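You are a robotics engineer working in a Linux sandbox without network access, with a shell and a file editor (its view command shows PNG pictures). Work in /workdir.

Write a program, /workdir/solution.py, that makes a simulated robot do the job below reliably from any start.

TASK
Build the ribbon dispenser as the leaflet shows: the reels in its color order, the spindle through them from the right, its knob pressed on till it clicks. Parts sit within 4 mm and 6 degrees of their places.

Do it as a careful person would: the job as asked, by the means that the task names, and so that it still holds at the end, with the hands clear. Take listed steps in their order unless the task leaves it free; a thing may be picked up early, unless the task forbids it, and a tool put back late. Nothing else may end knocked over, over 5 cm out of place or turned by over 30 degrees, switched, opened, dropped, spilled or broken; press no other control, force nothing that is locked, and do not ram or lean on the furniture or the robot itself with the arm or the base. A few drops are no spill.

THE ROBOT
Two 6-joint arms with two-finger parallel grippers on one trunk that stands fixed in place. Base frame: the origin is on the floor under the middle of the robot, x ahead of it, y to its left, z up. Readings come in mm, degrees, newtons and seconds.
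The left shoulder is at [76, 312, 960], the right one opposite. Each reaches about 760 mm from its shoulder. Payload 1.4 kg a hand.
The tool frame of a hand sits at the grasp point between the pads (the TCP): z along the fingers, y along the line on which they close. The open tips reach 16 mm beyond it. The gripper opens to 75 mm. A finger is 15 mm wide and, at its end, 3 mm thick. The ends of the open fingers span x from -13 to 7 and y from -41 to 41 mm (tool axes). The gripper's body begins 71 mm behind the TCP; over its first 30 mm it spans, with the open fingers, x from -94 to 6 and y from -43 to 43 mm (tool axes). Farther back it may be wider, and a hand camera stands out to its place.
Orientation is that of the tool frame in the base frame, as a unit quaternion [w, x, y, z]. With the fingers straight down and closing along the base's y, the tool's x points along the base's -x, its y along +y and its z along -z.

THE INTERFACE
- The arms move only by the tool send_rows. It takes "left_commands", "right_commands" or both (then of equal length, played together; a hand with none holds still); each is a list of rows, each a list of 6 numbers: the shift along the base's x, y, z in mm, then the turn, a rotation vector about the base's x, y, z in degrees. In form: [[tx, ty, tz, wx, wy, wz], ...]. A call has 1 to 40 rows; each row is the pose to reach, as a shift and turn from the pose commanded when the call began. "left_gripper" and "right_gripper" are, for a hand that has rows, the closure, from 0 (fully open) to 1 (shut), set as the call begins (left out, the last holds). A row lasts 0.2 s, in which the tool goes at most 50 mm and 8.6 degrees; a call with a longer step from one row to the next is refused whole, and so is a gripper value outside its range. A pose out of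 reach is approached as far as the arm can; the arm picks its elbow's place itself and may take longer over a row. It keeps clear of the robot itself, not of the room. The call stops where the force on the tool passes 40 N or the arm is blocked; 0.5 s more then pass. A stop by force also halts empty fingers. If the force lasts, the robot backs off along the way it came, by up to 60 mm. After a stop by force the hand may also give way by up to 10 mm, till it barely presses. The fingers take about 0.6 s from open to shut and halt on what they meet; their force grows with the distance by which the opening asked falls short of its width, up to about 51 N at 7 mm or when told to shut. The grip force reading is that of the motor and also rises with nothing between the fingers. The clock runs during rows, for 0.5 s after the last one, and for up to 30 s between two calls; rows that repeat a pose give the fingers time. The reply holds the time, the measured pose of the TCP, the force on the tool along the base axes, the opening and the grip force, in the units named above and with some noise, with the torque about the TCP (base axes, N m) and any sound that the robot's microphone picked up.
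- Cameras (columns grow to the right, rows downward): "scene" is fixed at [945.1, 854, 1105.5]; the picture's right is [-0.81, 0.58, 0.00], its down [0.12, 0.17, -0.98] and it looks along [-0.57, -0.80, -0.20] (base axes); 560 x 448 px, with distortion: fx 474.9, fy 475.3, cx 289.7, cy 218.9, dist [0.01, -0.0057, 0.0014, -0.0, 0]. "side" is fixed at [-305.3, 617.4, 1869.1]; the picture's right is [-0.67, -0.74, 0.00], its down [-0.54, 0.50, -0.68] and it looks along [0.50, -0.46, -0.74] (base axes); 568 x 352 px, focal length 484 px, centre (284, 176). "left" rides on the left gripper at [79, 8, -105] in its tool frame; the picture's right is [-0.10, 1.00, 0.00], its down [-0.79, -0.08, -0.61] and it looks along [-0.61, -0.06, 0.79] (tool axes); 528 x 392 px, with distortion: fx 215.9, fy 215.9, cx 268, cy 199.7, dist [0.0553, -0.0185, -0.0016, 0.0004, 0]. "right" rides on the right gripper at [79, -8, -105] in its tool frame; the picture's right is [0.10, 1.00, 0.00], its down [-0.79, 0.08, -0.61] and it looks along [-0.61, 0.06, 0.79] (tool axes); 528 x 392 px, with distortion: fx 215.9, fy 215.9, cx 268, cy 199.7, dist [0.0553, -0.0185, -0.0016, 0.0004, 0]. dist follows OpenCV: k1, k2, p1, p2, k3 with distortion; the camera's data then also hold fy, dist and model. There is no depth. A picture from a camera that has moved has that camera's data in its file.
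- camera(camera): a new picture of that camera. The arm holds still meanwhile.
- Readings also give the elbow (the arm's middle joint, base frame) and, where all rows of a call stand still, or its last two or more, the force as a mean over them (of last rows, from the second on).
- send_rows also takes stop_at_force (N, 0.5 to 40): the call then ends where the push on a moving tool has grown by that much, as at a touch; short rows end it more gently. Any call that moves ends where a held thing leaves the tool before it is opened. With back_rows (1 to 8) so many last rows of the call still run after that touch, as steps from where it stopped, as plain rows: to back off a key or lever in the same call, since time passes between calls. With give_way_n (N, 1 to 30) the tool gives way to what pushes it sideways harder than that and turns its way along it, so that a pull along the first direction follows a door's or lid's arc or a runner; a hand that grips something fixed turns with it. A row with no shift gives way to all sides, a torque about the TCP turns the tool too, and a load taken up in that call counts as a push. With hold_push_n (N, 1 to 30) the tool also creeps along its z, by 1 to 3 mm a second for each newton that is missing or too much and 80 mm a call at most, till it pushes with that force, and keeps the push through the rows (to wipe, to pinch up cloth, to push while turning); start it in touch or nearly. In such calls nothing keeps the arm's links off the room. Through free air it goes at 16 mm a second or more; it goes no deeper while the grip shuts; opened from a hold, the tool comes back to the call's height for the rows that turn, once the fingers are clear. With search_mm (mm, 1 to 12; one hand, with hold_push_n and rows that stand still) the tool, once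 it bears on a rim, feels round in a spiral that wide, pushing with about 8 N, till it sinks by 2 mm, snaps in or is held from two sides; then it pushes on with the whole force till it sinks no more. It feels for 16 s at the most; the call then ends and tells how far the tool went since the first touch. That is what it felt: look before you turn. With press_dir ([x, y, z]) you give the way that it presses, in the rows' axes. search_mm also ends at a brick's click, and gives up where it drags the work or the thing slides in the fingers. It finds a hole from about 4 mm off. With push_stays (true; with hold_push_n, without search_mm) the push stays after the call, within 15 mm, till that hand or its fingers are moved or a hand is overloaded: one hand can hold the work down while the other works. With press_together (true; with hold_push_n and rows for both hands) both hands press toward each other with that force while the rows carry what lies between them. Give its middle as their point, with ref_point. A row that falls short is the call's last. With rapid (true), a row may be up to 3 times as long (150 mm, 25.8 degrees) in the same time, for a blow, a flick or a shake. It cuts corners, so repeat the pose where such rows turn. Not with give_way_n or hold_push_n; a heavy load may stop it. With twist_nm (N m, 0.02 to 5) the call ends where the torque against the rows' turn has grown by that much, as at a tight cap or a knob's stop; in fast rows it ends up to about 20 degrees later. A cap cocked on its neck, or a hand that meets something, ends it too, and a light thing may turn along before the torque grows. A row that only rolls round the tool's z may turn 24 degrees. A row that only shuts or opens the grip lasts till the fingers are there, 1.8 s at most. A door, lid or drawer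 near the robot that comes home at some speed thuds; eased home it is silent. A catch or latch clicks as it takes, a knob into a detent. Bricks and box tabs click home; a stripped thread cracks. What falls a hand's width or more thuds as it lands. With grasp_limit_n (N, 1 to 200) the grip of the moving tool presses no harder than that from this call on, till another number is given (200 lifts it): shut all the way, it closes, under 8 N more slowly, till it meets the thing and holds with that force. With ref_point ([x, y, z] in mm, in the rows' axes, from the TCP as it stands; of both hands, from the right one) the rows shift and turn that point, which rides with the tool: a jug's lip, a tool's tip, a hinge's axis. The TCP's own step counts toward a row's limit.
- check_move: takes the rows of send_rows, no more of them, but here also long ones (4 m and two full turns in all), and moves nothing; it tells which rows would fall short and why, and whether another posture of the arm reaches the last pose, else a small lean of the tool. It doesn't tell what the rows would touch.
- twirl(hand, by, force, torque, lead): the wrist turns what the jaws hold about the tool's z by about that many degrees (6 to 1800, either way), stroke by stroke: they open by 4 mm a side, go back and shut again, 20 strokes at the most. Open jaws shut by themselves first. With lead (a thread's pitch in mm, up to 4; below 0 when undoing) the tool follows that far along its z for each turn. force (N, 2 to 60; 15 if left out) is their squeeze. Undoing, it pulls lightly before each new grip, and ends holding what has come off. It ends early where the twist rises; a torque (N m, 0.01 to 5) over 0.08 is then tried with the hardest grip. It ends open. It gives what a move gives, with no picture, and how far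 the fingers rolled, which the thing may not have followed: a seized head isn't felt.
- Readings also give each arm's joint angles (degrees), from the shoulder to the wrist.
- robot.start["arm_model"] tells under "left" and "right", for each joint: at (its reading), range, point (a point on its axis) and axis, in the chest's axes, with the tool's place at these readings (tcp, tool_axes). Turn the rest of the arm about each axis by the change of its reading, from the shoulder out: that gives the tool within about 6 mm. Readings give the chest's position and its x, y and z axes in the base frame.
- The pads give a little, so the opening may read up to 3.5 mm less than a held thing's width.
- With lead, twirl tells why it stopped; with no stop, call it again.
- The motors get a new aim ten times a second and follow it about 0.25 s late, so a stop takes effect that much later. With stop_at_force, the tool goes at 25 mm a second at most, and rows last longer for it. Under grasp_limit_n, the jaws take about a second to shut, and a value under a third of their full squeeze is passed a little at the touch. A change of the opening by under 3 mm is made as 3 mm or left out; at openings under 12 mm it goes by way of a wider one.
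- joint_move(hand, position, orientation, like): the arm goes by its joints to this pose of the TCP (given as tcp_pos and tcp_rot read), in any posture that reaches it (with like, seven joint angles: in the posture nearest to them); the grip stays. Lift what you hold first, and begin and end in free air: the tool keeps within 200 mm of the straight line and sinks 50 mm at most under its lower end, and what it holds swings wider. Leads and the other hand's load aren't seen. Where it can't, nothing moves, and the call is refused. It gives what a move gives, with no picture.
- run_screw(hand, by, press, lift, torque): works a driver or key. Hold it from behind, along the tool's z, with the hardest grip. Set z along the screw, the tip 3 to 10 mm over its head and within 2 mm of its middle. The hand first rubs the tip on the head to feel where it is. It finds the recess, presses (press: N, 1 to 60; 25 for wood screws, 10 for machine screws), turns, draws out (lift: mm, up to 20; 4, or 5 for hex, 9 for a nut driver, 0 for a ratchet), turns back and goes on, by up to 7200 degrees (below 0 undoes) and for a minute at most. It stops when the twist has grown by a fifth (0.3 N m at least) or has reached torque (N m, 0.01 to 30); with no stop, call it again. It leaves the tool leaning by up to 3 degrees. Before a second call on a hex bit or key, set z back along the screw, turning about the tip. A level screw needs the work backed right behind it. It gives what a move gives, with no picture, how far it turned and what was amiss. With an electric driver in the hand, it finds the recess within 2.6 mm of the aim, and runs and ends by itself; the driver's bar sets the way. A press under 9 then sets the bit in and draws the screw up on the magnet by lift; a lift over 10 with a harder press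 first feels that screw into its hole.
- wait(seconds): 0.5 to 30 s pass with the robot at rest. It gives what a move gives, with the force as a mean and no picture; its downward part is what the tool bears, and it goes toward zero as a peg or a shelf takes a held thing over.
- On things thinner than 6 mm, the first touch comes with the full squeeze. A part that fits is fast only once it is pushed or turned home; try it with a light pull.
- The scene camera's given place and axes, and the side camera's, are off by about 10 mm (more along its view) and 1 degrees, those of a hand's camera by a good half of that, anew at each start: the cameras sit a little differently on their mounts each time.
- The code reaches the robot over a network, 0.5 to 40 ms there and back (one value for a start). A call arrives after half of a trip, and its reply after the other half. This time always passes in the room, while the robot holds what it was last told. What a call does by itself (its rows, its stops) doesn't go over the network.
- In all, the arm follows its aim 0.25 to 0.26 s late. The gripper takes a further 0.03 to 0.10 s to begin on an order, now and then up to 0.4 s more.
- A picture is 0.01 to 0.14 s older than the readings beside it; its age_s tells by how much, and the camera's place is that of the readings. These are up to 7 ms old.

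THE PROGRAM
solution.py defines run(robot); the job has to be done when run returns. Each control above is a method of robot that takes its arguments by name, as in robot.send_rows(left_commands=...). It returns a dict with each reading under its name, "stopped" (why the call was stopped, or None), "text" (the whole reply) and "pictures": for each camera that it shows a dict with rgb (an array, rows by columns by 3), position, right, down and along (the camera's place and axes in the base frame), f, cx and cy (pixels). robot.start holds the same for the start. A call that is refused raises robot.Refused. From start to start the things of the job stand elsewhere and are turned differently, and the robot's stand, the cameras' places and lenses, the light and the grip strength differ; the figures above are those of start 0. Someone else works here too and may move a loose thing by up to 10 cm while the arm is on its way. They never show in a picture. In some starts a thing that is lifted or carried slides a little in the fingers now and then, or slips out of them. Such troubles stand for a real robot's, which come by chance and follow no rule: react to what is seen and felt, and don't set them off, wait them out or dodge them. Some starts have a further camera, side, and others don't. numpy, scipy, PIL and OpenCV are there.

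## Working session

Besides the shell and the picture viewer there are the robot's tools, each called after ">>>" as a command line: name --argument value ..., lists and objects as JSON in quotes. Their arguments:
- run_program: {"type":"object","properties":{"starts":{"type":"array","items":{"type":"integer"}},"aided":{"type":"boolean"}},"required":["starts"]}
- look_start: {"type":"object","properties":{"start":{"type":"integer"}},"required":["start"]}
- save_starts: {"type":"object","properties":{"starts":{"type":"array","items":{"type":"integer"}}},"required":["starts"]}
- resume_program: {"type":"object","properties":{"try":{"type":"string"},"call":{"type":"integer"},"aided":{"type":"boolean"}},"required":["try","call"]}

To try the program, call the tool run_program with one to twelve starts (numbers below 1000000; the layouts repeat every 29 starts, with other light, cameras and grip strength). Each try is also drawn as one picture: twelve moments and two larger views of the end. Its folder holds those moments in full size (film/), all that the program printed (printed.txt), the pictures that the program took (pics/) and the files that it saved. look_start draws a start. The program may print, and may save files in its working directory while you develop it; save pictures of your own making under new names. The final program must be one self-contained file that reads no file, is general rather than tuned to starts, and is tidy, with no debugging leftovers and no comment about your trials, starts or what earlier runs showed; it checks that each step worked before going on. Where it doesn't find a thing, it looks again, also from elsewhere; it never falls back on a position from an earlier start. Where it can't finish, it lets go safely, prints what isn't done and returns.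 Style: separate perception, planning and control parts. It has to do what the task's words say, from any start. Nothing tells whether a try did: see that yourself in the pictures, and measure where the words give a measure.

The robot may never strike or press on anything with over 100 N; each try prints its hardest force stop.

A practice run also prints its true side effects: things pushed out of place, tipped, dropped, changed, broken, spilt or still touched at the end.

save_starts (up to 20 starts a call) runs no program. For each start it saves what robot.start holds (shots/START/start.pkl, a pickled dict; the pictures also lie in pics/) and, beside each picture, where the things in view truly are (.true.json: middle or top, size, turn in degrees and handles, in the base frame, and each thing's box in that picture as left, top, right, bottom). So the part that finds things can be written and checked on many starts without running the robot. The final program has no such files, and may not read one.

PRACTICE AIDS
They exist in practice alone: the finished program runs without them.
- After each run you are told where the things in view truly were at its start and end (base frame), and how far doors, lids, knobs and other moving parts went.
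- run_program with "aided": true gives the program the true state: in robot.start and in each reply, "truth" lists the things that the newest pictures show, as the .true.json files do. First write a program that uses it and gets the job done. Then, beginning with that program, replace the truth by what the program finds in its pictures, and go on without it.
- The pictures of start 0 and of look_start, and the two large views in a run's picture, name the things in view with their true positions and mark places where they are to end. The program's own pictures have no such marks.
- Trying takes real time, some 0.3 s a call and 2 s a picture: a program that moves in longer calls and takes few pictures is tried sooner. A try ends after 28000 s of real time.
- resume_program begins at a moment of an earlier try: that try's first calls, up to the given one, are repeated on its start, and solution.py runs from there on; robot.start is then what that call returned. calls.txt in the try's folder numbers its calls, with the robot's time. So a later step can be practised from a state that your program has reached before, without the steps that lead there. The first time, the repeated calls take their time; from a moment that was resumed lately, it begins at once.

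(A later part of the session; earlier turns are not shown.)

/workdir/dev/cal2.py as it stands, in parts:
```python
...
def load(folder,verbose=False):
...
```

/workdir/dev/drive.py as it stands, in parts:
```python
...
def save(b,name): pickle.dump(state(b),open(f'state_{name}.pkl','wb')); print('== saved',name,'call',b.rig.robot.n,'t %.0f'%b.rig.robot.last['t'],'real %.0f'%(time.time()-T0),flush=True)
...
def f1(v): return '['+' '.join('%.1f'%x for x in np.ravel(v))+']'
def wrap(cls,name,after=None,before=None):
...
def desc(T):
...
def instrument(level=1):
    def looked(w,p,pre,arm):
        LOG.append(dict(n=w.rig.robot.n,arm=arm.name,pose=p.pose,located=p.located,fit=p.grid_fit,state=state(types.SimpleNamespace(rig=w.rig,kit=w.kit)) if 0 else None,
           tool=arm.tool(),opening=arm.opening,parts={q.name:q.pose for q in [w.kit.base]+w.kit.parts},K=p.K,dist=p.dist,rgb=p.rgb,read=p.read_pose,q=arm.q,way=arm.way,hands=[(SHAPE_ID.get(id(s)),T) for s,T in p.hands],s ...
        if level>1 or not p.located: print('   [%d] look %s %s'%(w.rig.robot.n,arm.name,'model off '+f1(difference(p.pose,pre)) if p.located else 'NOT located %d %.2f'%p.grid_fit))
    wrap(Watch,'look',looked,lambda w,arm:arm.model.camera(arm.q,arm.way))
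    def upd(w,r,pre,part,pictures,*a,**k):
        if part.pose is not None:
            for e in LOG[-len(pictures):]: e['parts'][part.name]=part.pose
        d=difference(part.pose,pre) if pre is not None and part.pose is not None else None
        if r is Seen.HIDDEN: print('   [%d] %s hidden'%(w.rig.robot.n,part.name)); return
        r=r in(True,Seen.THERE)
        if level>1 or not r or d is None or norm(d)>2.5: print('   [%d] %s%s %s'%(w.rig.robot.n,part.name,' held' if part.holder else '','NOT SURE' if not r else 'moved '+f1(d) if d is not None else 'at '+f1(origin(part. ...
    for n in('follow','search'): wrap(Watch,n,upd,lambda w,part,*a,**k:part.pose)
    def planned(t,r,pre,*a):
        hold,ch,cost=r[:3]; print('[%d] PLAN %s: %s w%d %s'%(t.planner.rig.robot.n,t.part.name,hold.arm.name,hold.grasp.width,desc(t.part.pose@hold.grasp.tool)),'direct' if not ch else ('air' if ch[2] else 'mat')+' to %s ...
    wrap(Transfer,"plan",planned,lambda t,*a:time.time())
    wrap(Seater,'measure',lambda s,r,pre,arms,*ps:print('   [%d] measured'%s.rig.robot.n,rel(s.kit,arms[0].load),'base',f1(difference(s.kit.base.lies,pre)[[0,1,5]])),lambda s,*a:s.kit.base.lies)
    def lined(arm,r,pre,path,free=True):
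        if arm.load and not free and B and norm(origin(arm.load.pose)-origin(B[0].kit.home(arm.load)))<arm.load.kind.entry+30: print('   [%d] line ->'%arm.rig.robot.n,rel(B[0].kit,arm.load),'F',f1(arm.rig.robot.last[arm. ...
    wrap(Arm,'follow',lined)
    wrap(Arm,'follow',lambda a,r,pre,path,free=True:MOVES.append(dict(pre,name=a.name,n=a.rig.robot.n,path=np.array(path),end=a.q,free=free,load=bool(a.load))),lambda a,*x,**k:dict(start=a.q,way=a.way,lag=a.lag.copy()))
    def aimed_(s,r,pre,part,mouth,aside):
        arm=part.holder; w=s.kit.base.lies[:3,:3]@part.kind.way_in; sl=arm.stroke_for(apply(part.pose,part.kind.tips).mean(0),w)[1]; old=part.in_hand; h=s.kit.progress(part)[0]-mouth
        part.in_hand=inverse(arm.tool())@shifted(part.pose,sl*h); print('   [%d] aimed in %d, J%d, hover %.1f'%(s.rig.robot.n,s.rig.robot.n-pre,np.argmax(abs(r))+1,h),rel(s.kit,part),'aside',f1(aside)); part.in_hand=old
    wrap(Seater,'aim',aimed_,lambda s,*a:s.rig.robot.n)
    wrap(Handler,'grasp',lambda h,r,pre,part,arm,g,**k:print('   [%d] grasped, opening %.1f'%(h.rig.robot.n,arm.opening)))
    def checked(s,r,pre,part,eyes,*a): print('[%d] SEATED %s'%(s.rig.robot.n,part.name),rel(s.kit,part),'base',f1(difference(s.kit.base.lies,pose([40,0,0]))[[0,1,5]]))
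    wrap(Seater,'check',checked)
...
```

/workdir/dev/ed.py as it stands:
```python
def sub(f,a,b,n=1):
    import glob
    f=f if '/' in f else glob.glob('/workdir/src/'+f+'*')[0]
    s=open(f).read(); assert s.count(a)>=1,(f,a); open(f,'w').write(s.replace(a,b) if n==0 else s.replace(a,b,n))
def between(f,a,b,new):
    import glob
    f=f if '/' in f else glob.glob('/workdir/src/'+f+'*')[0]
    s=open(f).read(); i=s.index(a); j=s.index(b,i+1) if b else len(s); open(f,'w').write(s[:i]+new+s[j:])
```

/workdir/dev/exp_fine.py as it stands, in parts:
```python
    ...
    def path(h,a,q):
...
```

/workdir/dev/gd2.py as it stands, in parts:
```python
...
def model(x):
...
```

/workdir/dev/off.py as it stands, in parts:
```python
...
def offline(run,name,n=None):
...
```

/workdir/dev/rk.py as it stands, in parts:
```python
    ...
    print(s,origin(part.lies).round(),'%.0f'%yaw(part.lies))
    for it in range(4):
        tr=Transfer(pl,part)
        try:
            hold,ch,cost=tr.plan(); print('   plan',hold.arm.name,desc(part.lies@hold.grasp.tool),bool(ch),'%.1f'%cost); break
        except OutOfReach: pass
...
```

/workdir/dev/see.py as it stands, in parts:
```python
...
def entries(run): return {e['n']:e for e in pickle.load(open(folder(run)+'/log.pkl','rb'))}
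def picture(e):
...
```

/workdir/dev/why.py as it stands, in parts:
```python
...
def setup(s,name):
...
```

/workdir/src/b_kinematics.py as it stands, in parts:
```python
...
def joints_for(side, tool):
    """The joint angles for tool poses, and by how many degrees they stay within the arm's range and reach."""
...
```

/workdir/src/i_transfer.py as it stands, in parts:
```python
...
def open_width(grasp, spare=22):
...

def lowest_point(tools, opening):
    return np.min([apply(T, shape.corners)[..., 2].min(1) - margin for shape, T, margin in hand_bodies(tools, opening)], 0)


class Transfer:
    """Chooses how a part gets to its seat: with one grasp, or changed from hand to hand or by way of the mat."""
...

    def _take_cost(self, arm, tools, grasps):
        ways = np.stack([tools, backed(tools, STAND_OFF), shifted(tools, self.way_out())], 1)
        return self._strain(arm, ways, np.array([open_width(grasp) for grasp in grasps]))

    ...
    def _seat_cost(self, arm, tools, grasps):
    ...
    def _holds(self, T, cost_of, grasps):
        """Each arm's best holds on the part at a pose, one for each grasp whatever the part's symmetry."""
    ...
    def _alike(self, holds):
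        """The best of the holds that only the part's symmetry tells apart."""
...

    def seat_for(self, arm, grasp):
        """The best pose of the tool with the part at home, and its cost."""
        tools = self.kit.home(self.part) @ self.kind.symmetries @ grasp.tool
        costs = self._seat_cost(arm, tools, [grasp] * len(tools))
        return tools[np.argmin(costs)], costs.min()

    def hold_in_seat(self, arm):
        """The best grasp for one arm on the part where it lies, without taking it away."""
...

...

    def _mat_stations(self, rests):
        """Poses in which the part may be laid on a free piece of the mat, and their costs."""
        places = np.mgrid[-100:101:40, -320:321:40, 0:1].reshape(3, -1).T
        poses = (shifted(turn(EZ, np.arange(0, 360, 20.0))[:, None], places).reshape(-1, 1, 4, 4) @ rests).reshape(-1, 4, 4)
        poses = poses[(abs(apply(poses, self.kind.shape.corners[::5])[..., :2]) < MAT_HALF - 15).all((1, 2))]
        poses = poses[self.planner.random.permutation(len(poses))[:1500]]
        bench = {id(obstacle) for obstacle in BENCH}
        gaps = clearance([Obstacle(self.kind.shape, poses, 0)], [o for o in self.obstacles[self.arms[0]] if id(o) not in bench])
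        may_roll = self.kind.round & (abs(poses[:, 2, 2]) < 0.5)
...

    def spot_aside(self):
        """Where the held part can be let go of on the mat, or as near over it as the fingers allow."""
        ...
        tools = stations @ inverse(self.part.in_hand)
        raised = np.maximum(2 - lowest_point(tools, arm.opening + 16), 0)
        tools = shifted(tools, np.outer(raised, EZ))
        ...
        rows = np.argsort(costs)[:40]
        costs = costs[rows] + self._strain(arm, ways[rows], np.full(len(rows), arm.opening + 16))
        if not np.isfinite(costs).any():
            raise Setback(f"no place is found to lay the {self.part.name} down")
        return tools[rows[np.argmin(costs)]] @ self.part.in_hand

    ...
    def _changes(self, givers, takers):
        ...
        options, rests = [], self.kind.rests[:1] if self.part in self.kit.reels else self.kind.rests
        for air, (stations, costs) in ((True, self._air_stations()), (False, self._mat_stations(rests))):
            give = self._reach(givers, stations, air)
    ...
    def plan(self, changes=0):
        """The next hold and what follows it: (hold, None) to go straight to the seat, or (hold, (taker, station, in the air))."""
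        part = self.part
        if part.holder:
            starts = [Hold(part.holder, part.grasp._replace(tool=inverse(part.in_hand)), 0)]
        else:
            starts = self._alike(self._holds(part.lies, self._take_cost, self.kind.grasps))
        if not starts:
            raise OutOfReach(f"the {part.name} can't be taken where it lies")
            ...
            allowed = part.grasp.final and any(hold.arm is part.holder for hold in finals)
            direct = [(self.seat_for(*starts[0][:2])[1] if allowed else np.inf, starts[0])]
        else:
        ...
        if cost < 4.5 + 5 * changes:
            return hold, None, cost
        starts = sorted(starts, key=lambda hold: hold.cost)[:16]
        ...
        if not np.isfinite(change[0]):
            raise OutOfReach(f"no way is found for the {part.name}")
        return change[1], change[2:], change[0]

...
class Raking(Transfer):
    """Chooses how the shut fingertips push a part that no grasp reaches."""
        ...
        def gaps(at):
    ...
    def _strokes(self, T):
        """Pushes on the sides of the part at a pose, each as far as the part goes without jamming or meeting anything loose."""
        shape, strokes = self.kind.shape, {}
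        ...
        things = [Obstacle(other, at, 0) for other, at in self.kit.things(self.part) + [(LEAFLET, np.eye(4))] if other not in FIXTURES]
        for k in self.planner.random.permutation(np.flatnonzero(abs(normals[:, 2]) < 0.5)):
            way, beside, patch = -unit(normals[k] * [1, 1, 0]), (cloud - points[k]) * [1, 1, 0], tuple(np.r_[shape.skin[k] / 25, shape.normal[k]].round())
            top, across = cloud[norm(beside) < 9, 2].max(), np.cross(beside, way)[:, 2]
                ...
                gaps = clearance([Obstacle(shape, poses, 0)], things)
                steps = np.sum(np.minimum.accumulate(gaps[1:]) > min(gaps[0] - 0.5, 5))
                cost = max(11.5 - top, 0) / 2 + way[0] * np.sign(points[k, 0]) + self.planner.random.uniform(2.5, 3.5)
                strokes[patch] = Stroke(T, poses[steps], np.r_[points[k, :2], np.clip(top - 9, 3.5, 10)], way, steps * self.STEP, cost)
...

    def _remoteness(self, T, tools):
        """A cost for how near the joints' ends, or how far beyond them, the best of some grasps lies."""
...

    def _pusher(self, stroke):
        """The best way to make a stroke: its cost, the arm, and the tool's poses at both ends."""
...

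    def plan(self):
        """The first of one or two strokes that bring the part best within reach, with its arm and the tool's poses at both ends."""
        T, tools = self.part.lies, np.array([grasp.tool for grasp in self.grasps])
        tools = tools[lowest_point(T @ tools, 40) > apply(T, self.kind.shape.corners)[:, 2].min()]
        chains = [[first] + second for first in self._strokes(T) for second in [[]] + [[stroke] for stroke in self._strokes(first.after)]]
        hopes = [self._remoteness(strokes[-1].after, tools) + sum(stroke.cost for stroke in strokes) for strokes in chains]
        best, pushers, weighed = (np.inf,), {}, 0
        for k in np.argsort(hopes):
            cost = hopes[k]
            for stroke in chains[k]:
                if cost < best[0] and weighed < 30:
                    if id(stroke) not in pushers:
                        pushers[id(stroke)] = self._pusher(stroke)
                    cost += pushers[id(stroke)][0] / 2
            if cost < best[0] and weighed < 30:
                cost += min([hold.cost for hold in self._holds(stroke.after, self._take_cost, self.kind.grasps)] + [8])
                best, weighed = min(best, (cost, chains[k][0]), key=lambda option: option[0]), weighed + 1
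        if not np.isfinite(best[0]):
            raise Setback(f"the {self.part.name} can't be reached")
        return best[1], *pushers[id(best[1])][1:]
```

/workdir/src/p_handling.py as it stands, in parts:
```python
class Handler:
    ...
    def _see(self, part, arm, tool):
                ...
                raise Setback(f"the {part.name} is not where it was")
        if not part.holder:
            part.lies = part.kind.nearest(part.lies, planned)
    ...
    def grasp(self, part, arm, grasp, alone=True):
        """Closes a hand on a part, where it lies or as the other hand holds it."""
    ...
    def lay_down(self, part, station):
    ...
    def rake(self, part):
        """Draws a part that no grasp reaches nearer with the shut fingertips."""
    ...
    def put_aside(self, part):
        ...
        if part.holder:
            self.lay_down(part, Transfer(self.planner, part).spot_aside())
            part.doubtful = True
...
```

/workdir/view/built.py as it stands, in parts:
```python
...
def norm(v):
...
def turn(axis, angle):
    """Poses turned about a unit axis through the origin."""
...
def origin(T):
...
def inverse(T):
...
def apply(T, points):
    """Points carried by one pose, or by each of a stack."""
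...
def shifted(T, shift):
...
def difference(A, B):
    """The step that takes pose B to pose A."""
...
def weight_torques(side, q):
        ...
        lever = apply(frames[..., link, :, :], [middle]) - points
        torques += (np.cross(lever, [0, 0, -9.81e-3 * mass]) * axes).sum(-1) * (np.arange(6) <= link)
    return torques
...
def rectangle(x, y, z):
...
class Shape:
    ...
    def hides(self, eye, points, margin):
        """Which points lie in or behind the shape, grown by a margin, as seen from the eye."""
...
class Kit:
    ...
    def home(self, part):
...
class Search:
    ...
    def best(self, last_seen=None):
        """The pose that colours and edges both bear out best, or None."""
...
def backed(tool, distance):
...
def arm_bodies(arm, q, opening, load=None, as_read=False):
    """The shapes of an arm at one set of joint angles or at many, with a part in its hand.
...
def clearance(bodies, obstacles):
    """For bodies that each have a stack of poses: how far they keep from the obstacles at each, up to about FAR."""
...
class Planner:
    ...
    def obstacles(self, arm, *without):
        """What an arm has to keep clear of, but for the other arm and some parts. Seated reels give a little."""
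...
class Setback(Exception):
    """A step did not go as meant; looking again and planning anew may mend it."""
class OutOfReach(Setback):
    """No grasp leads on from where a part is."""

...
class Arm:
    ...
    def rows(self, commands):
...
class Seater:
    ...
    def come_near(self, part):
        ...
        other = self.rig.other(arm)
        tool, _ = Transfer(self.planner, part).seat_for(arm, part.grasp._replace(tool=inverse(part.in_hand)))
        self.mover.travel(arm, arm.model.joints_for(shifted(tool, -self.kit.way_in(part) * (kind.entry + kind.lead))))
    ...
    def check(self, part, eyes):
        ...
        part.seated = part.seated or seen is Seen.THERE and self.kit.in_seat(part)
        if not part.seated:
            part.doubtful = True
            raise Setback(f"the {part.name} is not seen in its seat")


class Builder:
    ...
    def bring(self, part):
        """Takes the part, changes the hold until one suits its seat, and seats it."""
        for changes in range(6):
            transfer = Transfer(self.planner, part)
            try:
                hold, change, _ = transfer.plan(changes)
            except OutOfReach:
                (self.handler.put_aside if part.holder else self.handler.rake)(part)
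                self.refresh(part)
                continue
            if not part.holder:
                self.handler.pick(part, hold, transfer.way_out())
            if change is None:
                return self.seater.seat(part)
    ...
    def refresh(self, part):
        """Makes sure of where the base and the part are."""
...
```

```bash
cd /workdir && cat dev/tru.py | head -30; python3 - <<'E'
import json,glob
t=json.load(open(glob.glob('shots/18/pics/*scene*.true.json')[0]))
t=t if isinstance(t,list) else t.get('things',t)
for x in t: print({k:v for k,v in x.items() if k not in('box',)})
E
```

```text
from cal2 import *
def board_of(T):
    b=[t for t in T if t['name']=='dispenser base'][0]
    B=shifted(turn(EZ,b['yaw']+90),[*b['centre'][:2],749])@pose([-40,0,0]); return B
def true_poses(start):
    T=truth(start); Bi=inverse(board_of(T)); out={}
    P=lambda t:apply(Bi,t['centre']); yaw0=rotvec(Bi)[2]
    by=lambda n:sorted([t for t in T if t['name']==n],key=lambda t:-t['centre'][1])
    out['base']=pose([40,0,0])
    for k,t in enumerate(by('end post')): out['post%d'%(1-k)]=pose([*P(t)[:2],48])
    r=by('ribbon reel'); L=sorted(r[:3],key=lambda t:-t['centre'][1]); y=L[0]; rest=sorted(L[1:],key=lambda t:t['centre'][0])
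    for n,t in zip(('yellow','pink','green','red','blue'),[y]+rest+r[3:]): out[n]=pose(P(t))
    t=by('spindle knob')[0]; out['knob']=pose(P(t))
    if t['tilt']==90: out['knob']=shifted(turn(EZ,t['yaw']+yaw0)@turn(EX,90),P(t))
    out['spindle']=shifted(ACROSS,[-105.5,-99.3,16])
    t=by('top rail')[0]; out['rail']=shifted(turn(EZ,t['yaw']+yaw0+90),P(t))
    return out
REELS={c:k.shape for c,k in REEL_KINDS.items()}
SH=dict(base=BASE,post0=POST,post1=POST,knob=KNOB,spindle=SPINDLE,rail=RAIL,**REELS)
{'name': 'dispenser base', 'centre': [555.0, -90.0, 771.0], 'size': [210.0, 80.0, 44.0], 'yaw': -90.0, 'tilt': 0, 'foot_top_z': [749.0, 793.0]}
{'name': 'end post', 'centre': [605.0, 110.0, 799.0], 'size': [12.0, 52.0, 100.0], 'yaw': -90.0, 'tilt': 0, 'foot_top_z': [749.0, 849.0]}
{'name': 'end post', 'centre': [605.0, 190.0, 799.0], 'size': [12.0, 52.0, 100.0], 'yaw': -90.0, 'tilt': 0, 'foot_top_z': [749.0, 849.0]}
{'name': 'ribbon reel', 'centre': [478.0, -277.0, 760.0], 'size': [56.0, 56.0, 22.0], 'yaw': -169.0, 'tilt': 0, 'foot_top_z': [749.0, 771.0]}
{'name': 'ribbon reel', 'centre': [455.0, 306.0, 760.0], 'size': [56.0, 56.0, 22.0], 'yaw': 95.0, 'tilt': 0, 'foot_top_z': [749.0, 771.0]}
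{'name': 'ribbon reel', 'centre': [455.0, -472.0, 760.0], 'size': [56.0, 56.0, 22.0], 'yaw': 4.0, 'tilt': 0, 'foot_top_z': [749.0, 771.0]}
{'name': 'ribbon reel', 'centre': [367.0, 145.0, 760.0], 'size': [56.0, 56.0, 22.0], 'yaw': 8.0, 'tilt': 0, 'foot_top_z': [749.0, 771.0]}
{'name': 'ribbon reel', 'centre': [508.0, 176.0, 760.0], 'size': [56.0, 56.0, 22.0], 'yaw': 100.0, 'tilt': 0, 'foot_top_z': [749.0, 771.0]}
{'name': 'reel spindle', 'centre': [409.0, -95.0, 765.0], 'size': [24.0, 24.0, 209.0], 'yaw': -180.0, 'tilt': 90, 'foot_top_z': [751.0, 779.0]}
{'name': 'top rail', 'centre': [673.0, -353.0, 755.0], 'size': [200.0, 30.0, 12.0], 'yaw': 89.0, 'tilt': 0, 'foot_top_z': [749.0, 761.0]}
{'name': 'spindle knob', 'centre': [359.0, -302.0, 759.0], 'size': [24.0, 23.0, 20.0], 'yaw': -31.0, 'tilt': 0, 'foot_top_z': [749.0, 769.0]}
```

```bash
cd /workdir && python3 - <<'E'
import sys; sys.path.insert(0,'dev')
from drive import *
L=pickle.load(open('runs/034_start23/log.pkl','rb'))
for e in L:
    if 419<e['n']<446: print(e['n'],e['arm'],e['located'],f1(origin(e['tool'])),desc(e['tool']),'open %.0f'%e['opening'],f1(origin(e['parts']['knob'])) if e['parts']['knob'] is not None else None, f1(e['parts']['knob'][:3,2]) if e['parts']['knob'] is not None else None)
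E
F=1 S=300 C=4 python3 dev/see.py 034_start23 knob 60 424 428 432 438
```

```text
424 right True [-185.3 -202.7 76.5] yaw-71 tilt18 open 40 [-180.9 -210.3 3.0] [1.0 0.2 0.0]
428 right True [-176.2 -216.4 75.2] yaw104 tilt18 open 40 [-180.9 -210.3 3.0] [1.0 0.2 0.0]
432 right True [-168.6 -189.8 52.5] yaw-5 tilt0 open 0 [-180.6 -212.4 3.0] [1.0 0.2 -0.0]
438 right True [-190.1 -237.5 75.9] yaw90 tilt18 open 0 [-194.8 -230.5 3.0] [1.0 0.2 -0.0]
442 right True [-199.3 -222.7 75.9] yaw-73 tilt18 open 0 [-194.8 -230.5 3.0] [1.0 0.2 -0.0]
```

View /workdir/view/a.png

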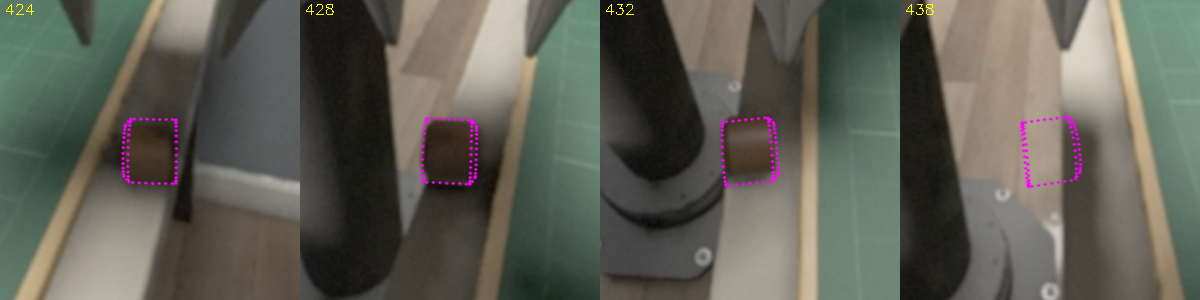

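```bash
cd /workdir && sed -n 1,19p src/b_kinematics.py; sed -n '/^FINGERS/,$p' src/c_shapes.py; cat > dev/t.py <<'E'
from off import *
b=offline('034_start23','7',428); part=b.kit.knob; tr=Transfer(b.planner,part); arm=b.rig.arms[1]
print(part.lies.round(2), origin(arm.model.stand).round(1))
gs=tr.grasps; tools=part.lies@np.array([g.tool for g in gs]); ways=np.stack([tools,backed(tools,STAND_OFF),shifted(tools,LIFT*EZ)],1)
room=arm.model.room(ways).min(1); ok=np.flatnonzero((room>-3)&(tools[:,2,2]<-0.6))
op=np.array([open_width(gs[i]) for i in ok]); q=arm.model.joints_for(tools[ok])
bod=arm_bodies(arm,q,op); O=tr.obstacles[arm]
G=np.array([clearance(bod,[o]) for o in O[-6:]])
for j in np.argsort(-np.minimum(room[ok]/2,G.min(0)))[:14]: print(desc(tools[ok[j]]),gs[ok[j]].width,'z %.1f'%tools[ok[j]][2,3],'room %.1f'%room[ok[j]],q[j].round(),G[[0,1,5],j].round(1))
print([ (desc(part.lies@h.grasp.tool),h.grasp.width,round(h.cost,1)) for h in tr._holds(part.lies,tr._take_cost,part.kind.grasps)])
try: print(tr.plan()[2])
except Setback as e: print(e)
E
python3 dev/t.py
```

```text
# ======================================================================================
# The arms' nominal kinematics, in the robot's base frame. side is 1 for left, -1 for right.
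# ======================================================================================

SIDES = {"left": 1, "right": -1}
JOINT_RANGE = np.array([[-148, -88, 2, -88, 2, -118], [173, 118, 175, 88, 178, 118]], float)
UPPER_ARM, FOREARM, WRIST = 264.0, np.array([245.0, 0, 60]), 74.0
WRIST_TO_TOOL = pose([-44, 0, -166.3], np.diag([-1.0, 1, -1]))
LINK_MASSES = ((1.4, (0, 0, 132)), (1.0, (122, 0, 50)), (0.45, (0, 0, -55)), (0.4, (0, 0, -10)), (0.7, (-5, 0, -70)))


def joint_axes(side):
    return np.array([-side * EZ, EY, EY, EY, side * EX, side * EZ])


def chain(side, q):
    """The frames of the six joints and, last, of the tool."""
    offsets = ((60, 300 * side, 960), (20, 0, 0), (0, 0, UPPER_ARM), FOREARM, (0, 0, -WRIST), (0, 0, 0))
    angles = np.asarray(q, float) - [0, 0, 90, 90, 90, 0]
FINGERS = {1: Shape([(piece, "grey") for piece in FINGER_PIECES], skin_step=8),
           -1: Shape([(mirrored(piece), "grey") for piece in FINGER_PIECES], skin_step=8)}
PALM = Shape([(box([-94, 8], [-45, 45], [-92, -62]), "grey"), (lathe((36, -92), (36, -150), count=12) - 44 * EX, "grey")], skin_step=16)
CAMERA_HOUSING = Shape([(box([-10, 70], [-14, 14], [-125, -95]), "grey"), (box([62, 104], [-28, 28], [-135, -90]), "grey")], skin_step=14)
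WRIST_LINK = Shape([(apply(turn(EX, 90), lathe((32, -36), (32, 36), count=8)), "grey"),
                    (box([-36, 36], [-32, 32], [-104, -30]), "grey")], skin_step=24)
FOREARM_LINK = Shape([(np.vstack([box([0], [-35, 35], [-30, 85]), box([245], [-30, 30], [32, 88])]), "grey")], skin_step=30)


def hand_shapes(tool, opening, camera=True):
    fingers = [(FINGERS[s], tool @ pose(np.multiply.outer(opening, s * EY / 2))) for s in (1, -1)]
    return fingers + [(PALM, tool)] + [(CAMERA_HOUSING, tool)] * camera
[[  -0.06   -0.2     0.98 -180.86]
 [   0.28    0.94    0.21 -210.29]
 [  -0.96    0.28    0.      2.99]
 [   0.      0.      0.      1.  ]] [-403.2   41.7 -750.9]
yaw-173 tilt15 24 z 15.5 room 38.8 [ 13.  29. 129.  39.  88.   4.] [5.2 7.5 8.2]
yaw-173 tilt15 24 z 12.7 room 39.5 [ 13.  30. 129.  38.  88.   4.] [3.2 4.6 5.7]
yaw-170 tilt30 24 z 14.2 room 23.5 [ 13.  44. 114.  55.  88.   3.] [ 1.9  6.8 30. ]
yaw-146 tilt33 24 z 13.9 room 21.8 [ 20.  45. 112.  57.  98.  16.] [ 1.4  2.1 30. ]
yaw-170 tilt30 24 z 11.7 room 24.2 [ 13.  44. 114.  54.  88.   3.] [-0.   4.2 30. ]
yaw146 tilt22 24 z 15.0 room 37.0 [  5.  32. 128.  40.  76.  -9.] [-0.2  1.7 15. ]
yaw102 tilt16 20 z 11.6 room 20.3 [ 13.   8. 155.  20.  73. -86.] [-0.5  3.6 19.7]
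yaw102 tilt31 20 z 10.7 room 4.8 [  -1.   13.  151.   26.   60. -103.] [-0.6  2.9 25.6]
yaw102 tilt1 20 z 12.0 room 21.0 [  0.  11. 154.  18.  89.  81.] [-0.7  4.9 29.8]
yaw-146 tilt33 24 z 11.4 room 22.5 [ 19.  45. 113.  56.  98.  16.] [-0.8 -0.4 30. ]
yaw102 tilt1 20 z 12.0 room 21.4 [ 27.  10. 153.  18.  88. -72.] [-0.9  4.8 14.6]
yaw-78 tilt14 20 z 11.7 room 19.3 [ 14.   8. 154.  20. 104.  95.] [-1.   3.8 23.5]
yaw146 tilt22 24 z 12.3 room 37.8 [  5.  32. 128.  40.  76.  -9.] [-0.7 -1.1 12.7]
yaw-78 tilt29 20 z 10.9 room 0.2 [ 28.  13. 151.  27. 117. 111.] [-1.1  3.  17. ]
[('yaw-170 tilt30', 24, np.float64(2.3)), ('yaw-173 tilt15', 24, np.float64(0.8)), ('yaw-173 tilt15', 24, np.float64(0.7))]
no way is found for the knob
```

```bash
cd /workdir && cat > dev/t.py <<'E'
from see import *
ims=[]
for r in '13 17 18 23 24 6 8 9'.split():
    E=entries('034_start'+r); X,Y=np.meshgrid(np.arange(-340,340,1.6),np.arange(270,150,-1.6)); P=np.stack([Y,-X,0*X-9],-1).reshape(-1,3)
    acc=np.zeros((len(P),3)); best=np.full(len(P),1e9)
    for n,e in E.items():
        if not e['located']: continue
        p=picture(e); c=apply(inverse(p.pose),P); ok=c[:,2]>50
        uv=cv2.projectPoints(c[ok].copy(),np.zeros(3),np.zeros(3),p.K,p.dist)[0][:,0]; idx=np.flatnonzero(ok)
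        ins=(uv[:,0]>0)&(uv[:,0]<527)&(uv[:,1]>0)&(uv[:,1]<391)&(norm(c[ok,:2])/c[ok,2]<1.2)
        for s,T in p.hands[:3]+[(BASE,e['parts']['base']),(POST,e['parts']['left post']),(POST,e['parts']['right post'])]: ins&=~s.hides(apply(inverse(T),origin(p.pose)),apply(inverse(T),P[idx]),0)
        d=norm(P[idx]-origin(p.pose))**2/(origin(p.pose)[2]+9); ins&=d<best[idx]
        best[idx[ins]]=d[ins]; acc[idx[ins]]=e['rgb'][uv[ins,1].astype(int),uv[ins,0].astype(int)]
    im=acc.reshape(*X.shape,3).astype(np.uint8).copy()
    cv2.rectangle(im,(int((340-275)/1.6),0),(int((340+275)/1.6),int((270-198)/1.6)),(255,0,255),1); cv2.putText(im,r,(3,14),0,0.5,(255,255,0))
    ims.append(im)
from PIL import Image
Image.fromarray(np.vstack([np.hstack(ims[k:k+2]) for k in range(0,8,2)])).save('view/a.png')
E
python3 dev/t.py
```

```text
Traceback (most recent call last):
  File "/workdir/dev/t.py", line 9, in <module>
    uv=cv2.projectPoints(c[ok].copy(),np.zeros(3),np.zeros(3),p.K,p.dist)[0][:,0]; idx=np.flatnonzero(ok)
       ~~~~~~~~~~~~~~~~~~~~~~~~~~~~~~~~~~~~~~~~~~~~~~~~~~~~~~~~~~~~~~~~~~~~~^^^^^
TypeError: 'NoneType' object is not subscriptable
```

View /workdir/view/a.png

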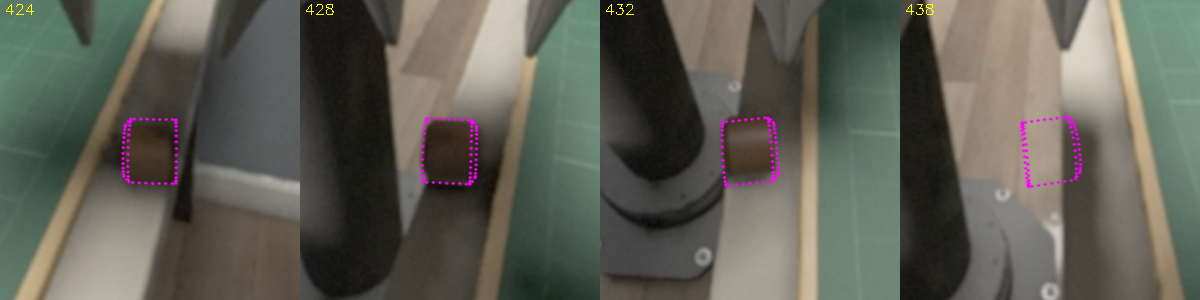

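```bash
cd /workdir && sed -i 's/^        uv=cv2.projectPoints/        if not ok.any(): continue\n        uv=cv2.projectPoints/' dev/t.py && python3 dev/t.py
```

```text
(no output)
```

View /workdir/view/a.png

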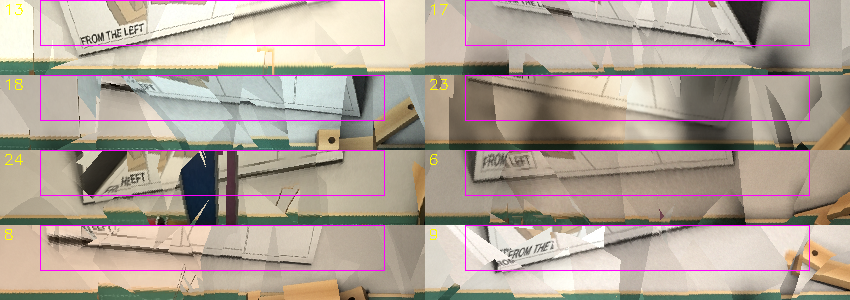

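```bash
cd /workdir && python3 - <<'E'
import sys; sys.path.insert(0,'dev')
from ed import *
sub('i_','for k in self.planner.random.permutation(np.flatnonzero(abs(normals[:, 2]) < 0.5)):','for k in np.flatnonzero(abs(normals[:, 2]) < 0.5):')
sub('i_','shape.skin[k] / 25','shape.skin[k] / 20')
sub('i_','''                steps = np.sum(np.minimum.accumulate(gaps[1:]) > min(gaps[0] - 0.5, 5))
''','''                inland = np.minimum(origin(poses)[:, 0] + 110, 400 - abs(origin(poses)[:, 1]))
                steps = np.cumprod((gaps[1:] > min(gaps[0] - 0.5, 5)) & (inland[1:] > min(inland[0] - 1, 0))).sum()
''')
sub('i_','each as far as the part goes without jamming or meeting anything loose."""','each short of a jam, of anything loose and of the table\'s edges."""')
sub('i_','uniform(2.5, 3.5)','uniform(4, 5)')
sub('i_','''        tools = tools[lowest_point(T @ tools, 40)''','''        if self.kind.round and abs(T[2, 2]) < 0.5:
            raise Setback(f"the {self.part.name} can't be taken, and would roll away from a push")
        tools = tools[lowest_point(T @ tools, 40)''')
sub('i_','''        poses = poses[self.planner.random.permutation(len(poses))[:1500]]
''','''        poses = poses[self.planner.random.permutation(len(poses))[:1500]]
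        poses = poses @ self.planner.random.choice(ROUND if self.kind.round else self.kind.symmetries, len(poses))
''')
between('i_','    def spot_aside','        raised = np.maximum','''    def spot_aside(self, hold):
        """Where the part can be let go of on the mat from this hold, or as near over it as the fingers allow."""
        arm, opening, (stations, costs) = hold.arm, open_width(hold.grasp, 16), self._mat_stations(self.kind.rests)
        tools = stations @ hold.grasp.tool
''')
sub('i_','lowest_point(tools, arm.opening + 16)','lowest_point(tools, opening)')
sub('i_','np.full(len(rows), arm.opening + 16)','np.full(len(rows), opening)')
sub('i_','return tools[rows[np.argmin(costs)]] @ self.part.in_hand','return tools[rows[np.argmin(costs)]] @ inverse(hold.grasp.tool)')
sub('i_','''    def _take_cost(self''','''    def present_hold(self):
        return Hold(self.part.holder, self.part.grasp._replace(tool=inverse(self.part.in_hand)), 0)

    def _take_cost(self''')
sub('i_','''        if part.holder:
            starts = [Hold(part.holder, part.grasp._replace(tool=inverse(part.in_hand)), 0)]
        else:
            starts = self._alike(self._holds(part.lies, self._take_cost, self.kind.grasps))
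''','''        starts = [self.present_hold()] if part.holder else self._alike(self._holds(part.lies, self._take_cost, self.kind.grasps))
''')
sub('i_','''            raise OutOfReach(f"no way is found for the {part.name}")
        return change[1], change[2:], change[0]''','''            return starts[0], (None, self.spot_aside(starts[0]), False)
        return change[1], change[2:]''')
sub('i_','return hold, None, cost','return hold, None',0)
sub('i_','self.seat_for(*starts[0][:2])[1]','self.seat_for()[1]')
between('i_','    def seat_for','    def hold_in_seat','''    def seat_for(self):
        """The best pose of the tool with the held part at home, and its cost."""
        arm, grasp, _ = self.present_hold()
        tools = self.kit.home(self.part) @ self.kind.symmetries @ grasp.tool
        costs = self._seat_cost(arm, tools, [grasp] * len(tools))
        return tools[np.argmin(costs)], costs.min()

''')
sub('q_','.seat_for(arm, part.grasp._replace(tool=inverse(part.in_hand)))','.seat_for()',0)
sub('p_','''            self.lay_down(part, Transfer(self.planner, part).spot_aside())''','''            transfer = Transfer(self.planner, part)
            self.lay_down(part, transfer.spot_aside(transfer.present_hold()))''')
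between('r_','        for changes in range(6):','            if not part.holder:','''        for changes in range(6):
            self.refresh(part)
            if part.seated:
                return
            transfer = Transfer(self.planner, part)
            try:
                hold, change = transfer.plan(changes)
            except OutOfReach:
                self.handler.rake(part)
                continue
''')
sub('r_','''                if not part.seated:
                    self.refresh(part)
                if not part.seated:
                    self.bring(part)
''','''                if not part.seated:
                    self.bring(part)
''')
sub('m_','"""No grasp leads on from where a part is."""','"""No grasp reaches a part where it lies."""')
sub('dev/drive.py',"hold,ch,cost=r[:3];","hold,ch=r; cost=hold.cost;")
sub('dev/drive.py',"'direct' if not ch else (","'direct' if not ch else 'ASIDE' if not ch[0] else (")
sub('dev/drive.py',"    wrap(Transfer,\"plan\"","    wrap(Raking,'plan',lambda t,r,pre:print('[%d] RAKE'%t.planner.rig.robot.n,r[1].name,'from',f1(origin(r[0].before)),'at',f1(r[0].place),f1(r[0].way),r[0].length,'to',f1(origin(r[0].after)),'turn %.0f'%difference(r[0].after,r[0].before)[5]))\n    wrap(Transfer,\"plan\"")
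sub('dev/rk.py',"hold,ch,cost=tr.plan();","hold,ch=tr.plan(); cost=hold.cost;")
sub('dev/rk.py',"range(4)","range(6)")
E
cat > dev/t.py <<'E'
from off import *
b=offline('034_start23','7',428); part=b.kit.knob; tr=Transfer(b.planner,part)
for k in range(3):
    h,ch=tr.plan(); print(desc(part.lies@h.grasp.tool),ch[0] and (ch[0].arm.name,ch[0].grasp.width,desc(ch[1]@ch[0].grasp.tool)),f1(origin(ch[1])),f1(ch[1][:3,2]),desc(ch[1]@h.grasp.tool))
E
(python3 dev/rk.py 034_start18 18 17 0 > /tmp/a.txt 2>&1 & python3 dev/rk.py 8 9 6 26 > /tmp/b.txt 2>&1; wait; cat /tmp/a.txt /tmp/b.txt; python3 dev/t.py)
```

```text
034_start18 [ 157. -263.    6.] 89
   right at [15. 74. -2.] dir [-1.  0.  0.] 30.0 y26 t40 -> [ 161. -255.    6.] 116 3s
   right at [ -2. 100.  -2.] dir [ 0.4 -0.9 -0. ] 50.0 y-8 t32 -> [ 183. -300.    6.] 118 7s
   right at [  -1. -100.   -2.] dir [-0.5  0.9 -0. ] 70.0 y-15 t52 -> [ 150. -238.    6.] 115 11s
   right at [ 15. -44.  -2.] dir [-0.9 -0.4 -0. ] 20.0 y-18 t40 -> [ 151. -244.    6.] 91 17s
   right at [15. 64. -2.] dir [-1. -0. -0.] 30.0 y27 t32 -> [ 153. -236.    6.] 120 23s
   right at [  -1. -100.   -2.] dir [-0.5  0.9 -0. ] 40.0 y-10 t40 -> [ 133. -201.    6.] 119 26s
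18 [ 158. -263.    6.] 89
   right at [-15. -79.  -2.] dir [-1.  0. -0.] 40.0 y26 t40 -> [ 159. -255.    6.] 119 2s
   right at [ 15. -70.  -2.] dir [ 0.9  0.5 -0. ] 40.0 y13 t20 -> [ 174. -246.    6.] 101 6s
   right at [-15. -67.  -2.] dir [-1.  -0.2 -0. ] 40.0 y27 t40 -> [ 156. -250.    6.] 119 9s
   right at [-15.  38.  -2.] dir [-0.9 -0.5 -0. ] 30.0 y-30 t40 -> [ 149. -259.    6.] 92 12s
   right at [-15. -79.  -2.] dir [-1. -0. -0.] 30.0 y27 t32 -> [ 157. -250.    6.] 120 16s
   right at [-15.  85.  -2.] dir [-0.9 -0.5 -0. ] 50.0 y-21 t46 -> [ 150. -259.    6.] 93 19s
17 [ 122. -328.   14.] 100
   right at [15. 22. -4.] dir [-1.  -0.2 -0. ] 70.0 y-33 t32 -> [  62. -339.   14.] 121 4s
   plan right y-59 t40 False 0.2
0 [ 171. -337.    4.] 82
   right at [   0. -100.    3.] dir [-0.1 -1.   0. ] 60.0 y-21 t32 -> [ 163. -396.    4.] 81 4s
   right at [-15.  38.  -2.] dir [-1.   0.1 -0. ] 70.0 y-3 t32 -> [ 115. -388.    6.] 50 7s
   plan right y50 t30 False 1.8
8 [ 153. -151.    6.] 97
   right at [  -1. -100.   -2.] dir [-0.1  1.  -0. ] 70.0 y20 t46 -> [144. -82.   6.] 94 2s
   right at [ 15. -73.  -2.] dir [-1.  -0.1 -0. ] 70.0 y29 t52 -> [115. -84.   6.] 62 6s
   plan right y62 t30 True 4.6
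9 [ 176. -342.    4.] 73
   right at [-14. -79.  -3.] dir [ 1.  -0.3 -0. ] 70.0 y-35 t52 -> [ 202. -350.    4.] 104 3s
   right at [15. 45. -2.] dir [-1.  -0.2 -0. ] 50.0 y-24 t46 -> [ 171. -358.    6.] 126 4s
   plan right y-54 t40 False 3.3
6 [ 178. -345.    3.] 105
   right at [-15. -79.  -0.] dir [-1.  -0.3  0. ] 70.0 y-34 t20 -> [ 167. -333.    3.] 152 3s
   plan right y-28 t40 False 0.5
26 [ 137. -268.   13.] 98
   right at [-14.  10.  -1.] dir [-1.  -0.1  0. ] 60.0 y-21 t32 -> [  80. -303.   13.] 148 4s
   plan right y-32 t40 False 0.8
yaw-173 tilt15 ('left', 24, 'yaw130 tilt15') [-100.0 200.0 12.0] [0.6 -0.8 0.0] yaw130 tilt15
yaw-173 tilt15 ('left', 24, 'yaw-70 tilt45') [-100.0 -160.0 12.0] [-0.3 0.9 0.0] yaw-70 tilt15
yaw-173 tilt15 None [-60.0 -320.0 12.0] [1.0 0.2 0.0] yaw-170 tilt15
```

```bash
cd /workdir && python3 - <<'E'
import sys; sys.path.insert(0,'dev')
from ed import *
sub('i_','''        poses = poses @ self.planner.random.choice(ROUND if self.kind.round else self.kind.symmetries, len(poses))
''','')
sub('i_','''    def _mat_stations(self, rests):
        """Poses in which the part may be laid on a free piece of the mat, and their costs."""
''','''    def _mat_stations(self, rests, grasp):
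        """Poses in which the part may be laid on a free piece of the mat, with this grasp uppermost, and their costs."""
        rests = np.array([min(rest @ self.kind.symmetries, key=lambda T: (T @ grasp.tool)[2, 2]) for rest in rests])
''')
sub('i_','self._mat_stations(self.kind.rests)','self._mat_stations(self.kind.rests, hold.grasp)')
sub('i_','self._mat_stations(rests))','self._mat_stations(rests, givers[0].grasp))')
E
python3 dev/t.py; cat > dev/t2.py <<'E'
from why import *
rig,kit,pl,part=setup(18,'top'); R=Raking(pl,part)
yaw=lambda T:np.degrees(np.arctan2(T[1,1],T[0,1]))%180
d=lambda T:'(%.0f %.0f %.0f°)'%(*origin(T)[:2],yaw(T))
tools=np.array([g.tool for g in R.grasps]); tools=tools[lowest_point(part.lies@tools,40)>0]
for s in R._strokes(part.lies):
    c=R._pusher(s)[0]
    print(s.place[:2].round(),s.way[:2].round(1),s.length,d(s.after),'push %.1f'%c,'rem %.1f'%R._remoteness(s.after,tools),[round(min([h.cost for h in R._holds(s.after,R._take_cost,R.kind.grasps)]+[99]),1)] if np.isfinite(c) else '')
for x in (120,140,160,180):
  print(x,[ '%d:%.0f/%.0f'%(a,R._remoteness(T,tools),min([h.cost for h in R._holds(T,R._take_cost,R.kind.grasps)]+[99])) for a in (30,45,60,75,105,120,135,150) for T in [shifted(turn(EZ,a-90),[x,-260+(a<90)*-40,6])]])
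E
python3 dev/t2.py
```

```text
yaw-173 tilt15 ('left', 24, 'yaw-130 tilt15') [-100.0 -120.0 12.0] [0.6 0.8 0.0] yaw-130 tilt15
yaw-173 tilt15 ('left', 24, 'yaw-130 tilt15') [-100.0 -120.0 12.0] [0.6 0.8 0.0] yaw-130 tilt15
yaw-173 tilt15 ('left', 24, 'yaw-70 tilt45') [-100.0 -160.0 12.0] [-0.3 0.9 0.0] yaw-70 tilt15
[ 161. -163.] [-0. -1.] 70.0 (157 -333 86°) push 1.2 rem 43.9 [99]
[ 143. -285.] [ 1. -0.] 20.0 (176 -263 95°) push 1.2 rem 45.9 [99]
[ 142. -308.] [ 1. -0.] 20.0 (171 -263 98°) push 1.2 rem 41.0 [99]
[ 143. -261.] [ 1. -0.] 20.0 (178 -263 89°) push 1.2 rem 50.8 [99]
[ 142. -327.] [ 1. -0.] 30.0 (172 -263 103°) push 1.2 rem 35.3 [99]
[ 142. -336.] [ 1. -0.] 40.0 (175 -263 107°) push 1.6 rem 29.2 [99]
[ 174. -184.] [-1.  0.] 40.0 (159 -255 119°) push 1.8 rem 1.5 [99]
[ 158. -363.] [0. 1.] 70.0 (159 -193 93°) push 1.4 rem 42.2 [99]
120 ['30:0/2', '45:0/3', '60:11/99', '75:26/99', '105:11/99', '120:0/3', '135:0/2', '150:0/2']
140 ['30:0/3', '45:0/3', '60:18/99', '75:35/99', '105:19/99', '120:0/5', '135:0/3', '150:0/2']
160 ['30:0/3', '45:2/4', '60:26/99', '75:43/99', '105:27/99', '120:1/99', '135:0/99', '150:0/2']
180 ['30:0/3', '45:3/99', '60:33/99', '75:52/99', '105:35/99', '120:4/99', '135:0/99', '150:0/2']
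```

```bash
cd /workdir && python3 - <<'E'
import sys; sys.path.insert(0,'dev')
from ed import *
between('i_','    def _remoteness','    def _pusher','')
between('i_','    def plan(self):\n',None,'''    def plan(self):
        """The first of the fewest strokes after which the part can be taken, with its arm and the tool's poses at both ends."""
        T, tools = self.part.lies, np.array([grasp.tool for grasp in self.grasps])
        if self.kind.round and abs(T[2, 2]) < 0.5:
            raise Setback(f"the {self.part.name} can't be taken, and would roll away from a push")
        tools = tools[lowest_point(T @ tools, 40) > apply(T, self.kind.shape.corners)[:, 2].min()]

        def onward(start, cost, first):
            for stroke in self._strokes(start):
                remoteness = max(14 - max(arm.model.room(stroke.after @ tools).max() for arm in self.arms), 0)
                yield cost + stroke.cost + remoteness / 20, cost + stroke.cost, stroke, first

        queue, reached = list(onward(T, 0, None)), [T]
        while queue and len(reached) < 120:
            _, cost, stroke, first = queue.pop(np.argmin([entry[0] for entry in queue]))
            if norm(difference(np.array(reached), stroke.after) * [1, 1, 1, 2, 2, 2]).min() < 15:
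                continue
            effort, *push = self._pusher(stroke)
            if effort < 7:
                if any(hold.cost < 5 for hold in self._holds(stroke.after, self._take_cost, self.kind.grasps)):
                    return first or (stroke, *push)
                reached.append(stroke.after)
                queue += onward(stroke.after, cost + effort / 2, first or (stroke, *push))
        raise Setback(f"the {self.part.name} can't be reached")
''')
sub('i_','uniform(4, 5)','uniform(3, 4)')
E
(python3 dev/rk.py 034_start18 18 17 0 > /tmp/a.txt 2>&1 & python3 dev/rk.py 8 9 6 26 034_start8 > /tmp/b.txt 2>&1; wait; cat /tmp/a.txt /tmp/b.txt)
```

```text
034_start18 [ 157. -263.    6.] 89
   right at [ -2. 100.  -2.] dir [-0. -1. -0.] 70.0 y-20 t40 -> [ 156. -332.    6.] 93 4s
   right at [-15. -47.  -2.] dir [ 1.   0.1 -0. ] 70.0 y-28 t46 -> [ 200. -321.    6.] 123 6s
   right at [15. 45. -2.] dir [-0.8 -0.5 -0. ] 50.0 y-30 t40 -> [ 173. -339.    6.] 145 6s
   plan right y-35 t40 False 3.3
18 [ 158. -263.    6.] 89
   right at [ -2. 100.  -2.] dir [ 0.  1. -0.] 70.0 y-2 t32 -> [ 159. -193.    6.] 93 6s
   right at [ -2. 100.  -2.] dir [-0.1  1.  -0. ] 70.0 y4 t32 -> [ 155. -124.    6.] 98 8s
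   right at [-15.  38.  -2.] dir [-1.  -0.1 -0. ] 70.0 y29 t40 -> [ 105. -131.    6.] 69 8s
   plan right y69 t30 False 1.7
17 [ 122. -328.   14.] 100
   right at [15. 22. -4.] dir [-1.  -0.2 -0. ] 70.0 y-33 t32 -> [  62. -339.   14.] 121 1s
   plan right y-59 t40 False 0.2
0 [ 171. -337.    4.] 82
   right at [   0. -100.    3.] dir [-0.1 -1.   0. ] 60.0 y-21 t32 -> [ 163. -396.    4.] 81 3s
   right at [-15.  10.  -2.] dir [-1.   0.1 -0. ] 70.0 y-36 t40 -> [ 107. -382.    6.] 32 3s
   plan right y32 t40 False 3.3
8 [ 153. -151.    6.] 97
   right at [  -1. -100.   -2.] dir [-0.1  1.  -0. ] 70.0 y20 t46 -> [144. -82.   6.] 94 1s
   right at [ 15. -73.  -2.] dir [-1.  -0.1 -0. ] 70.0 y29 t52 -> [115. -84.   6.] 62 1s
   plan right y62 t30 True 4.6
9 [ 176. -342.    4.] 73
   right at [-15. -67.  -3.] dir [ 1.  -0.3 -0. ] 70.0 y-34 t52 -> [ 207. -351.    4.] 105 4s
   right at [15. 45. -2.] dir [-1.  -0.3 -0. ] 50.0 y-24 t46 -> [ 176. -360.    6.] 127 4s
   plan right y-53 t40 False 3.4
6 [ 178. -345.    3.] 105
   right at [-15. -79.  -0.] dir [-1.  -0.3  0. ] 70.0 y-34 t20 -> [ 167. -333.    3.] 152 1s
   plan right y-28 t40 False 0.5
26 [ 137. -268.   13.] 98
   right at [-14.  10.  -1.] dir [-1.  -0.1  0. ] 60.0 y-21 t32 -> [  80. -303.   13.] 148 1s
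   plan right y-32 t40 False 0.8
034_start8 [ 151. -152.    6.] 97
   right at [  -1. -100.   -2.] dir [-0.1  1.   0. ] 70.0 y8 t40 -> [143. -83.   6.] 94 9s
   right at [ 15. -73.  -2.] dir [-1.  -0.1 -0. ] 60.0 y28 t52 -> [118. -84.   6.] 67 14s
   plan right y67 t30 True 5.7
```

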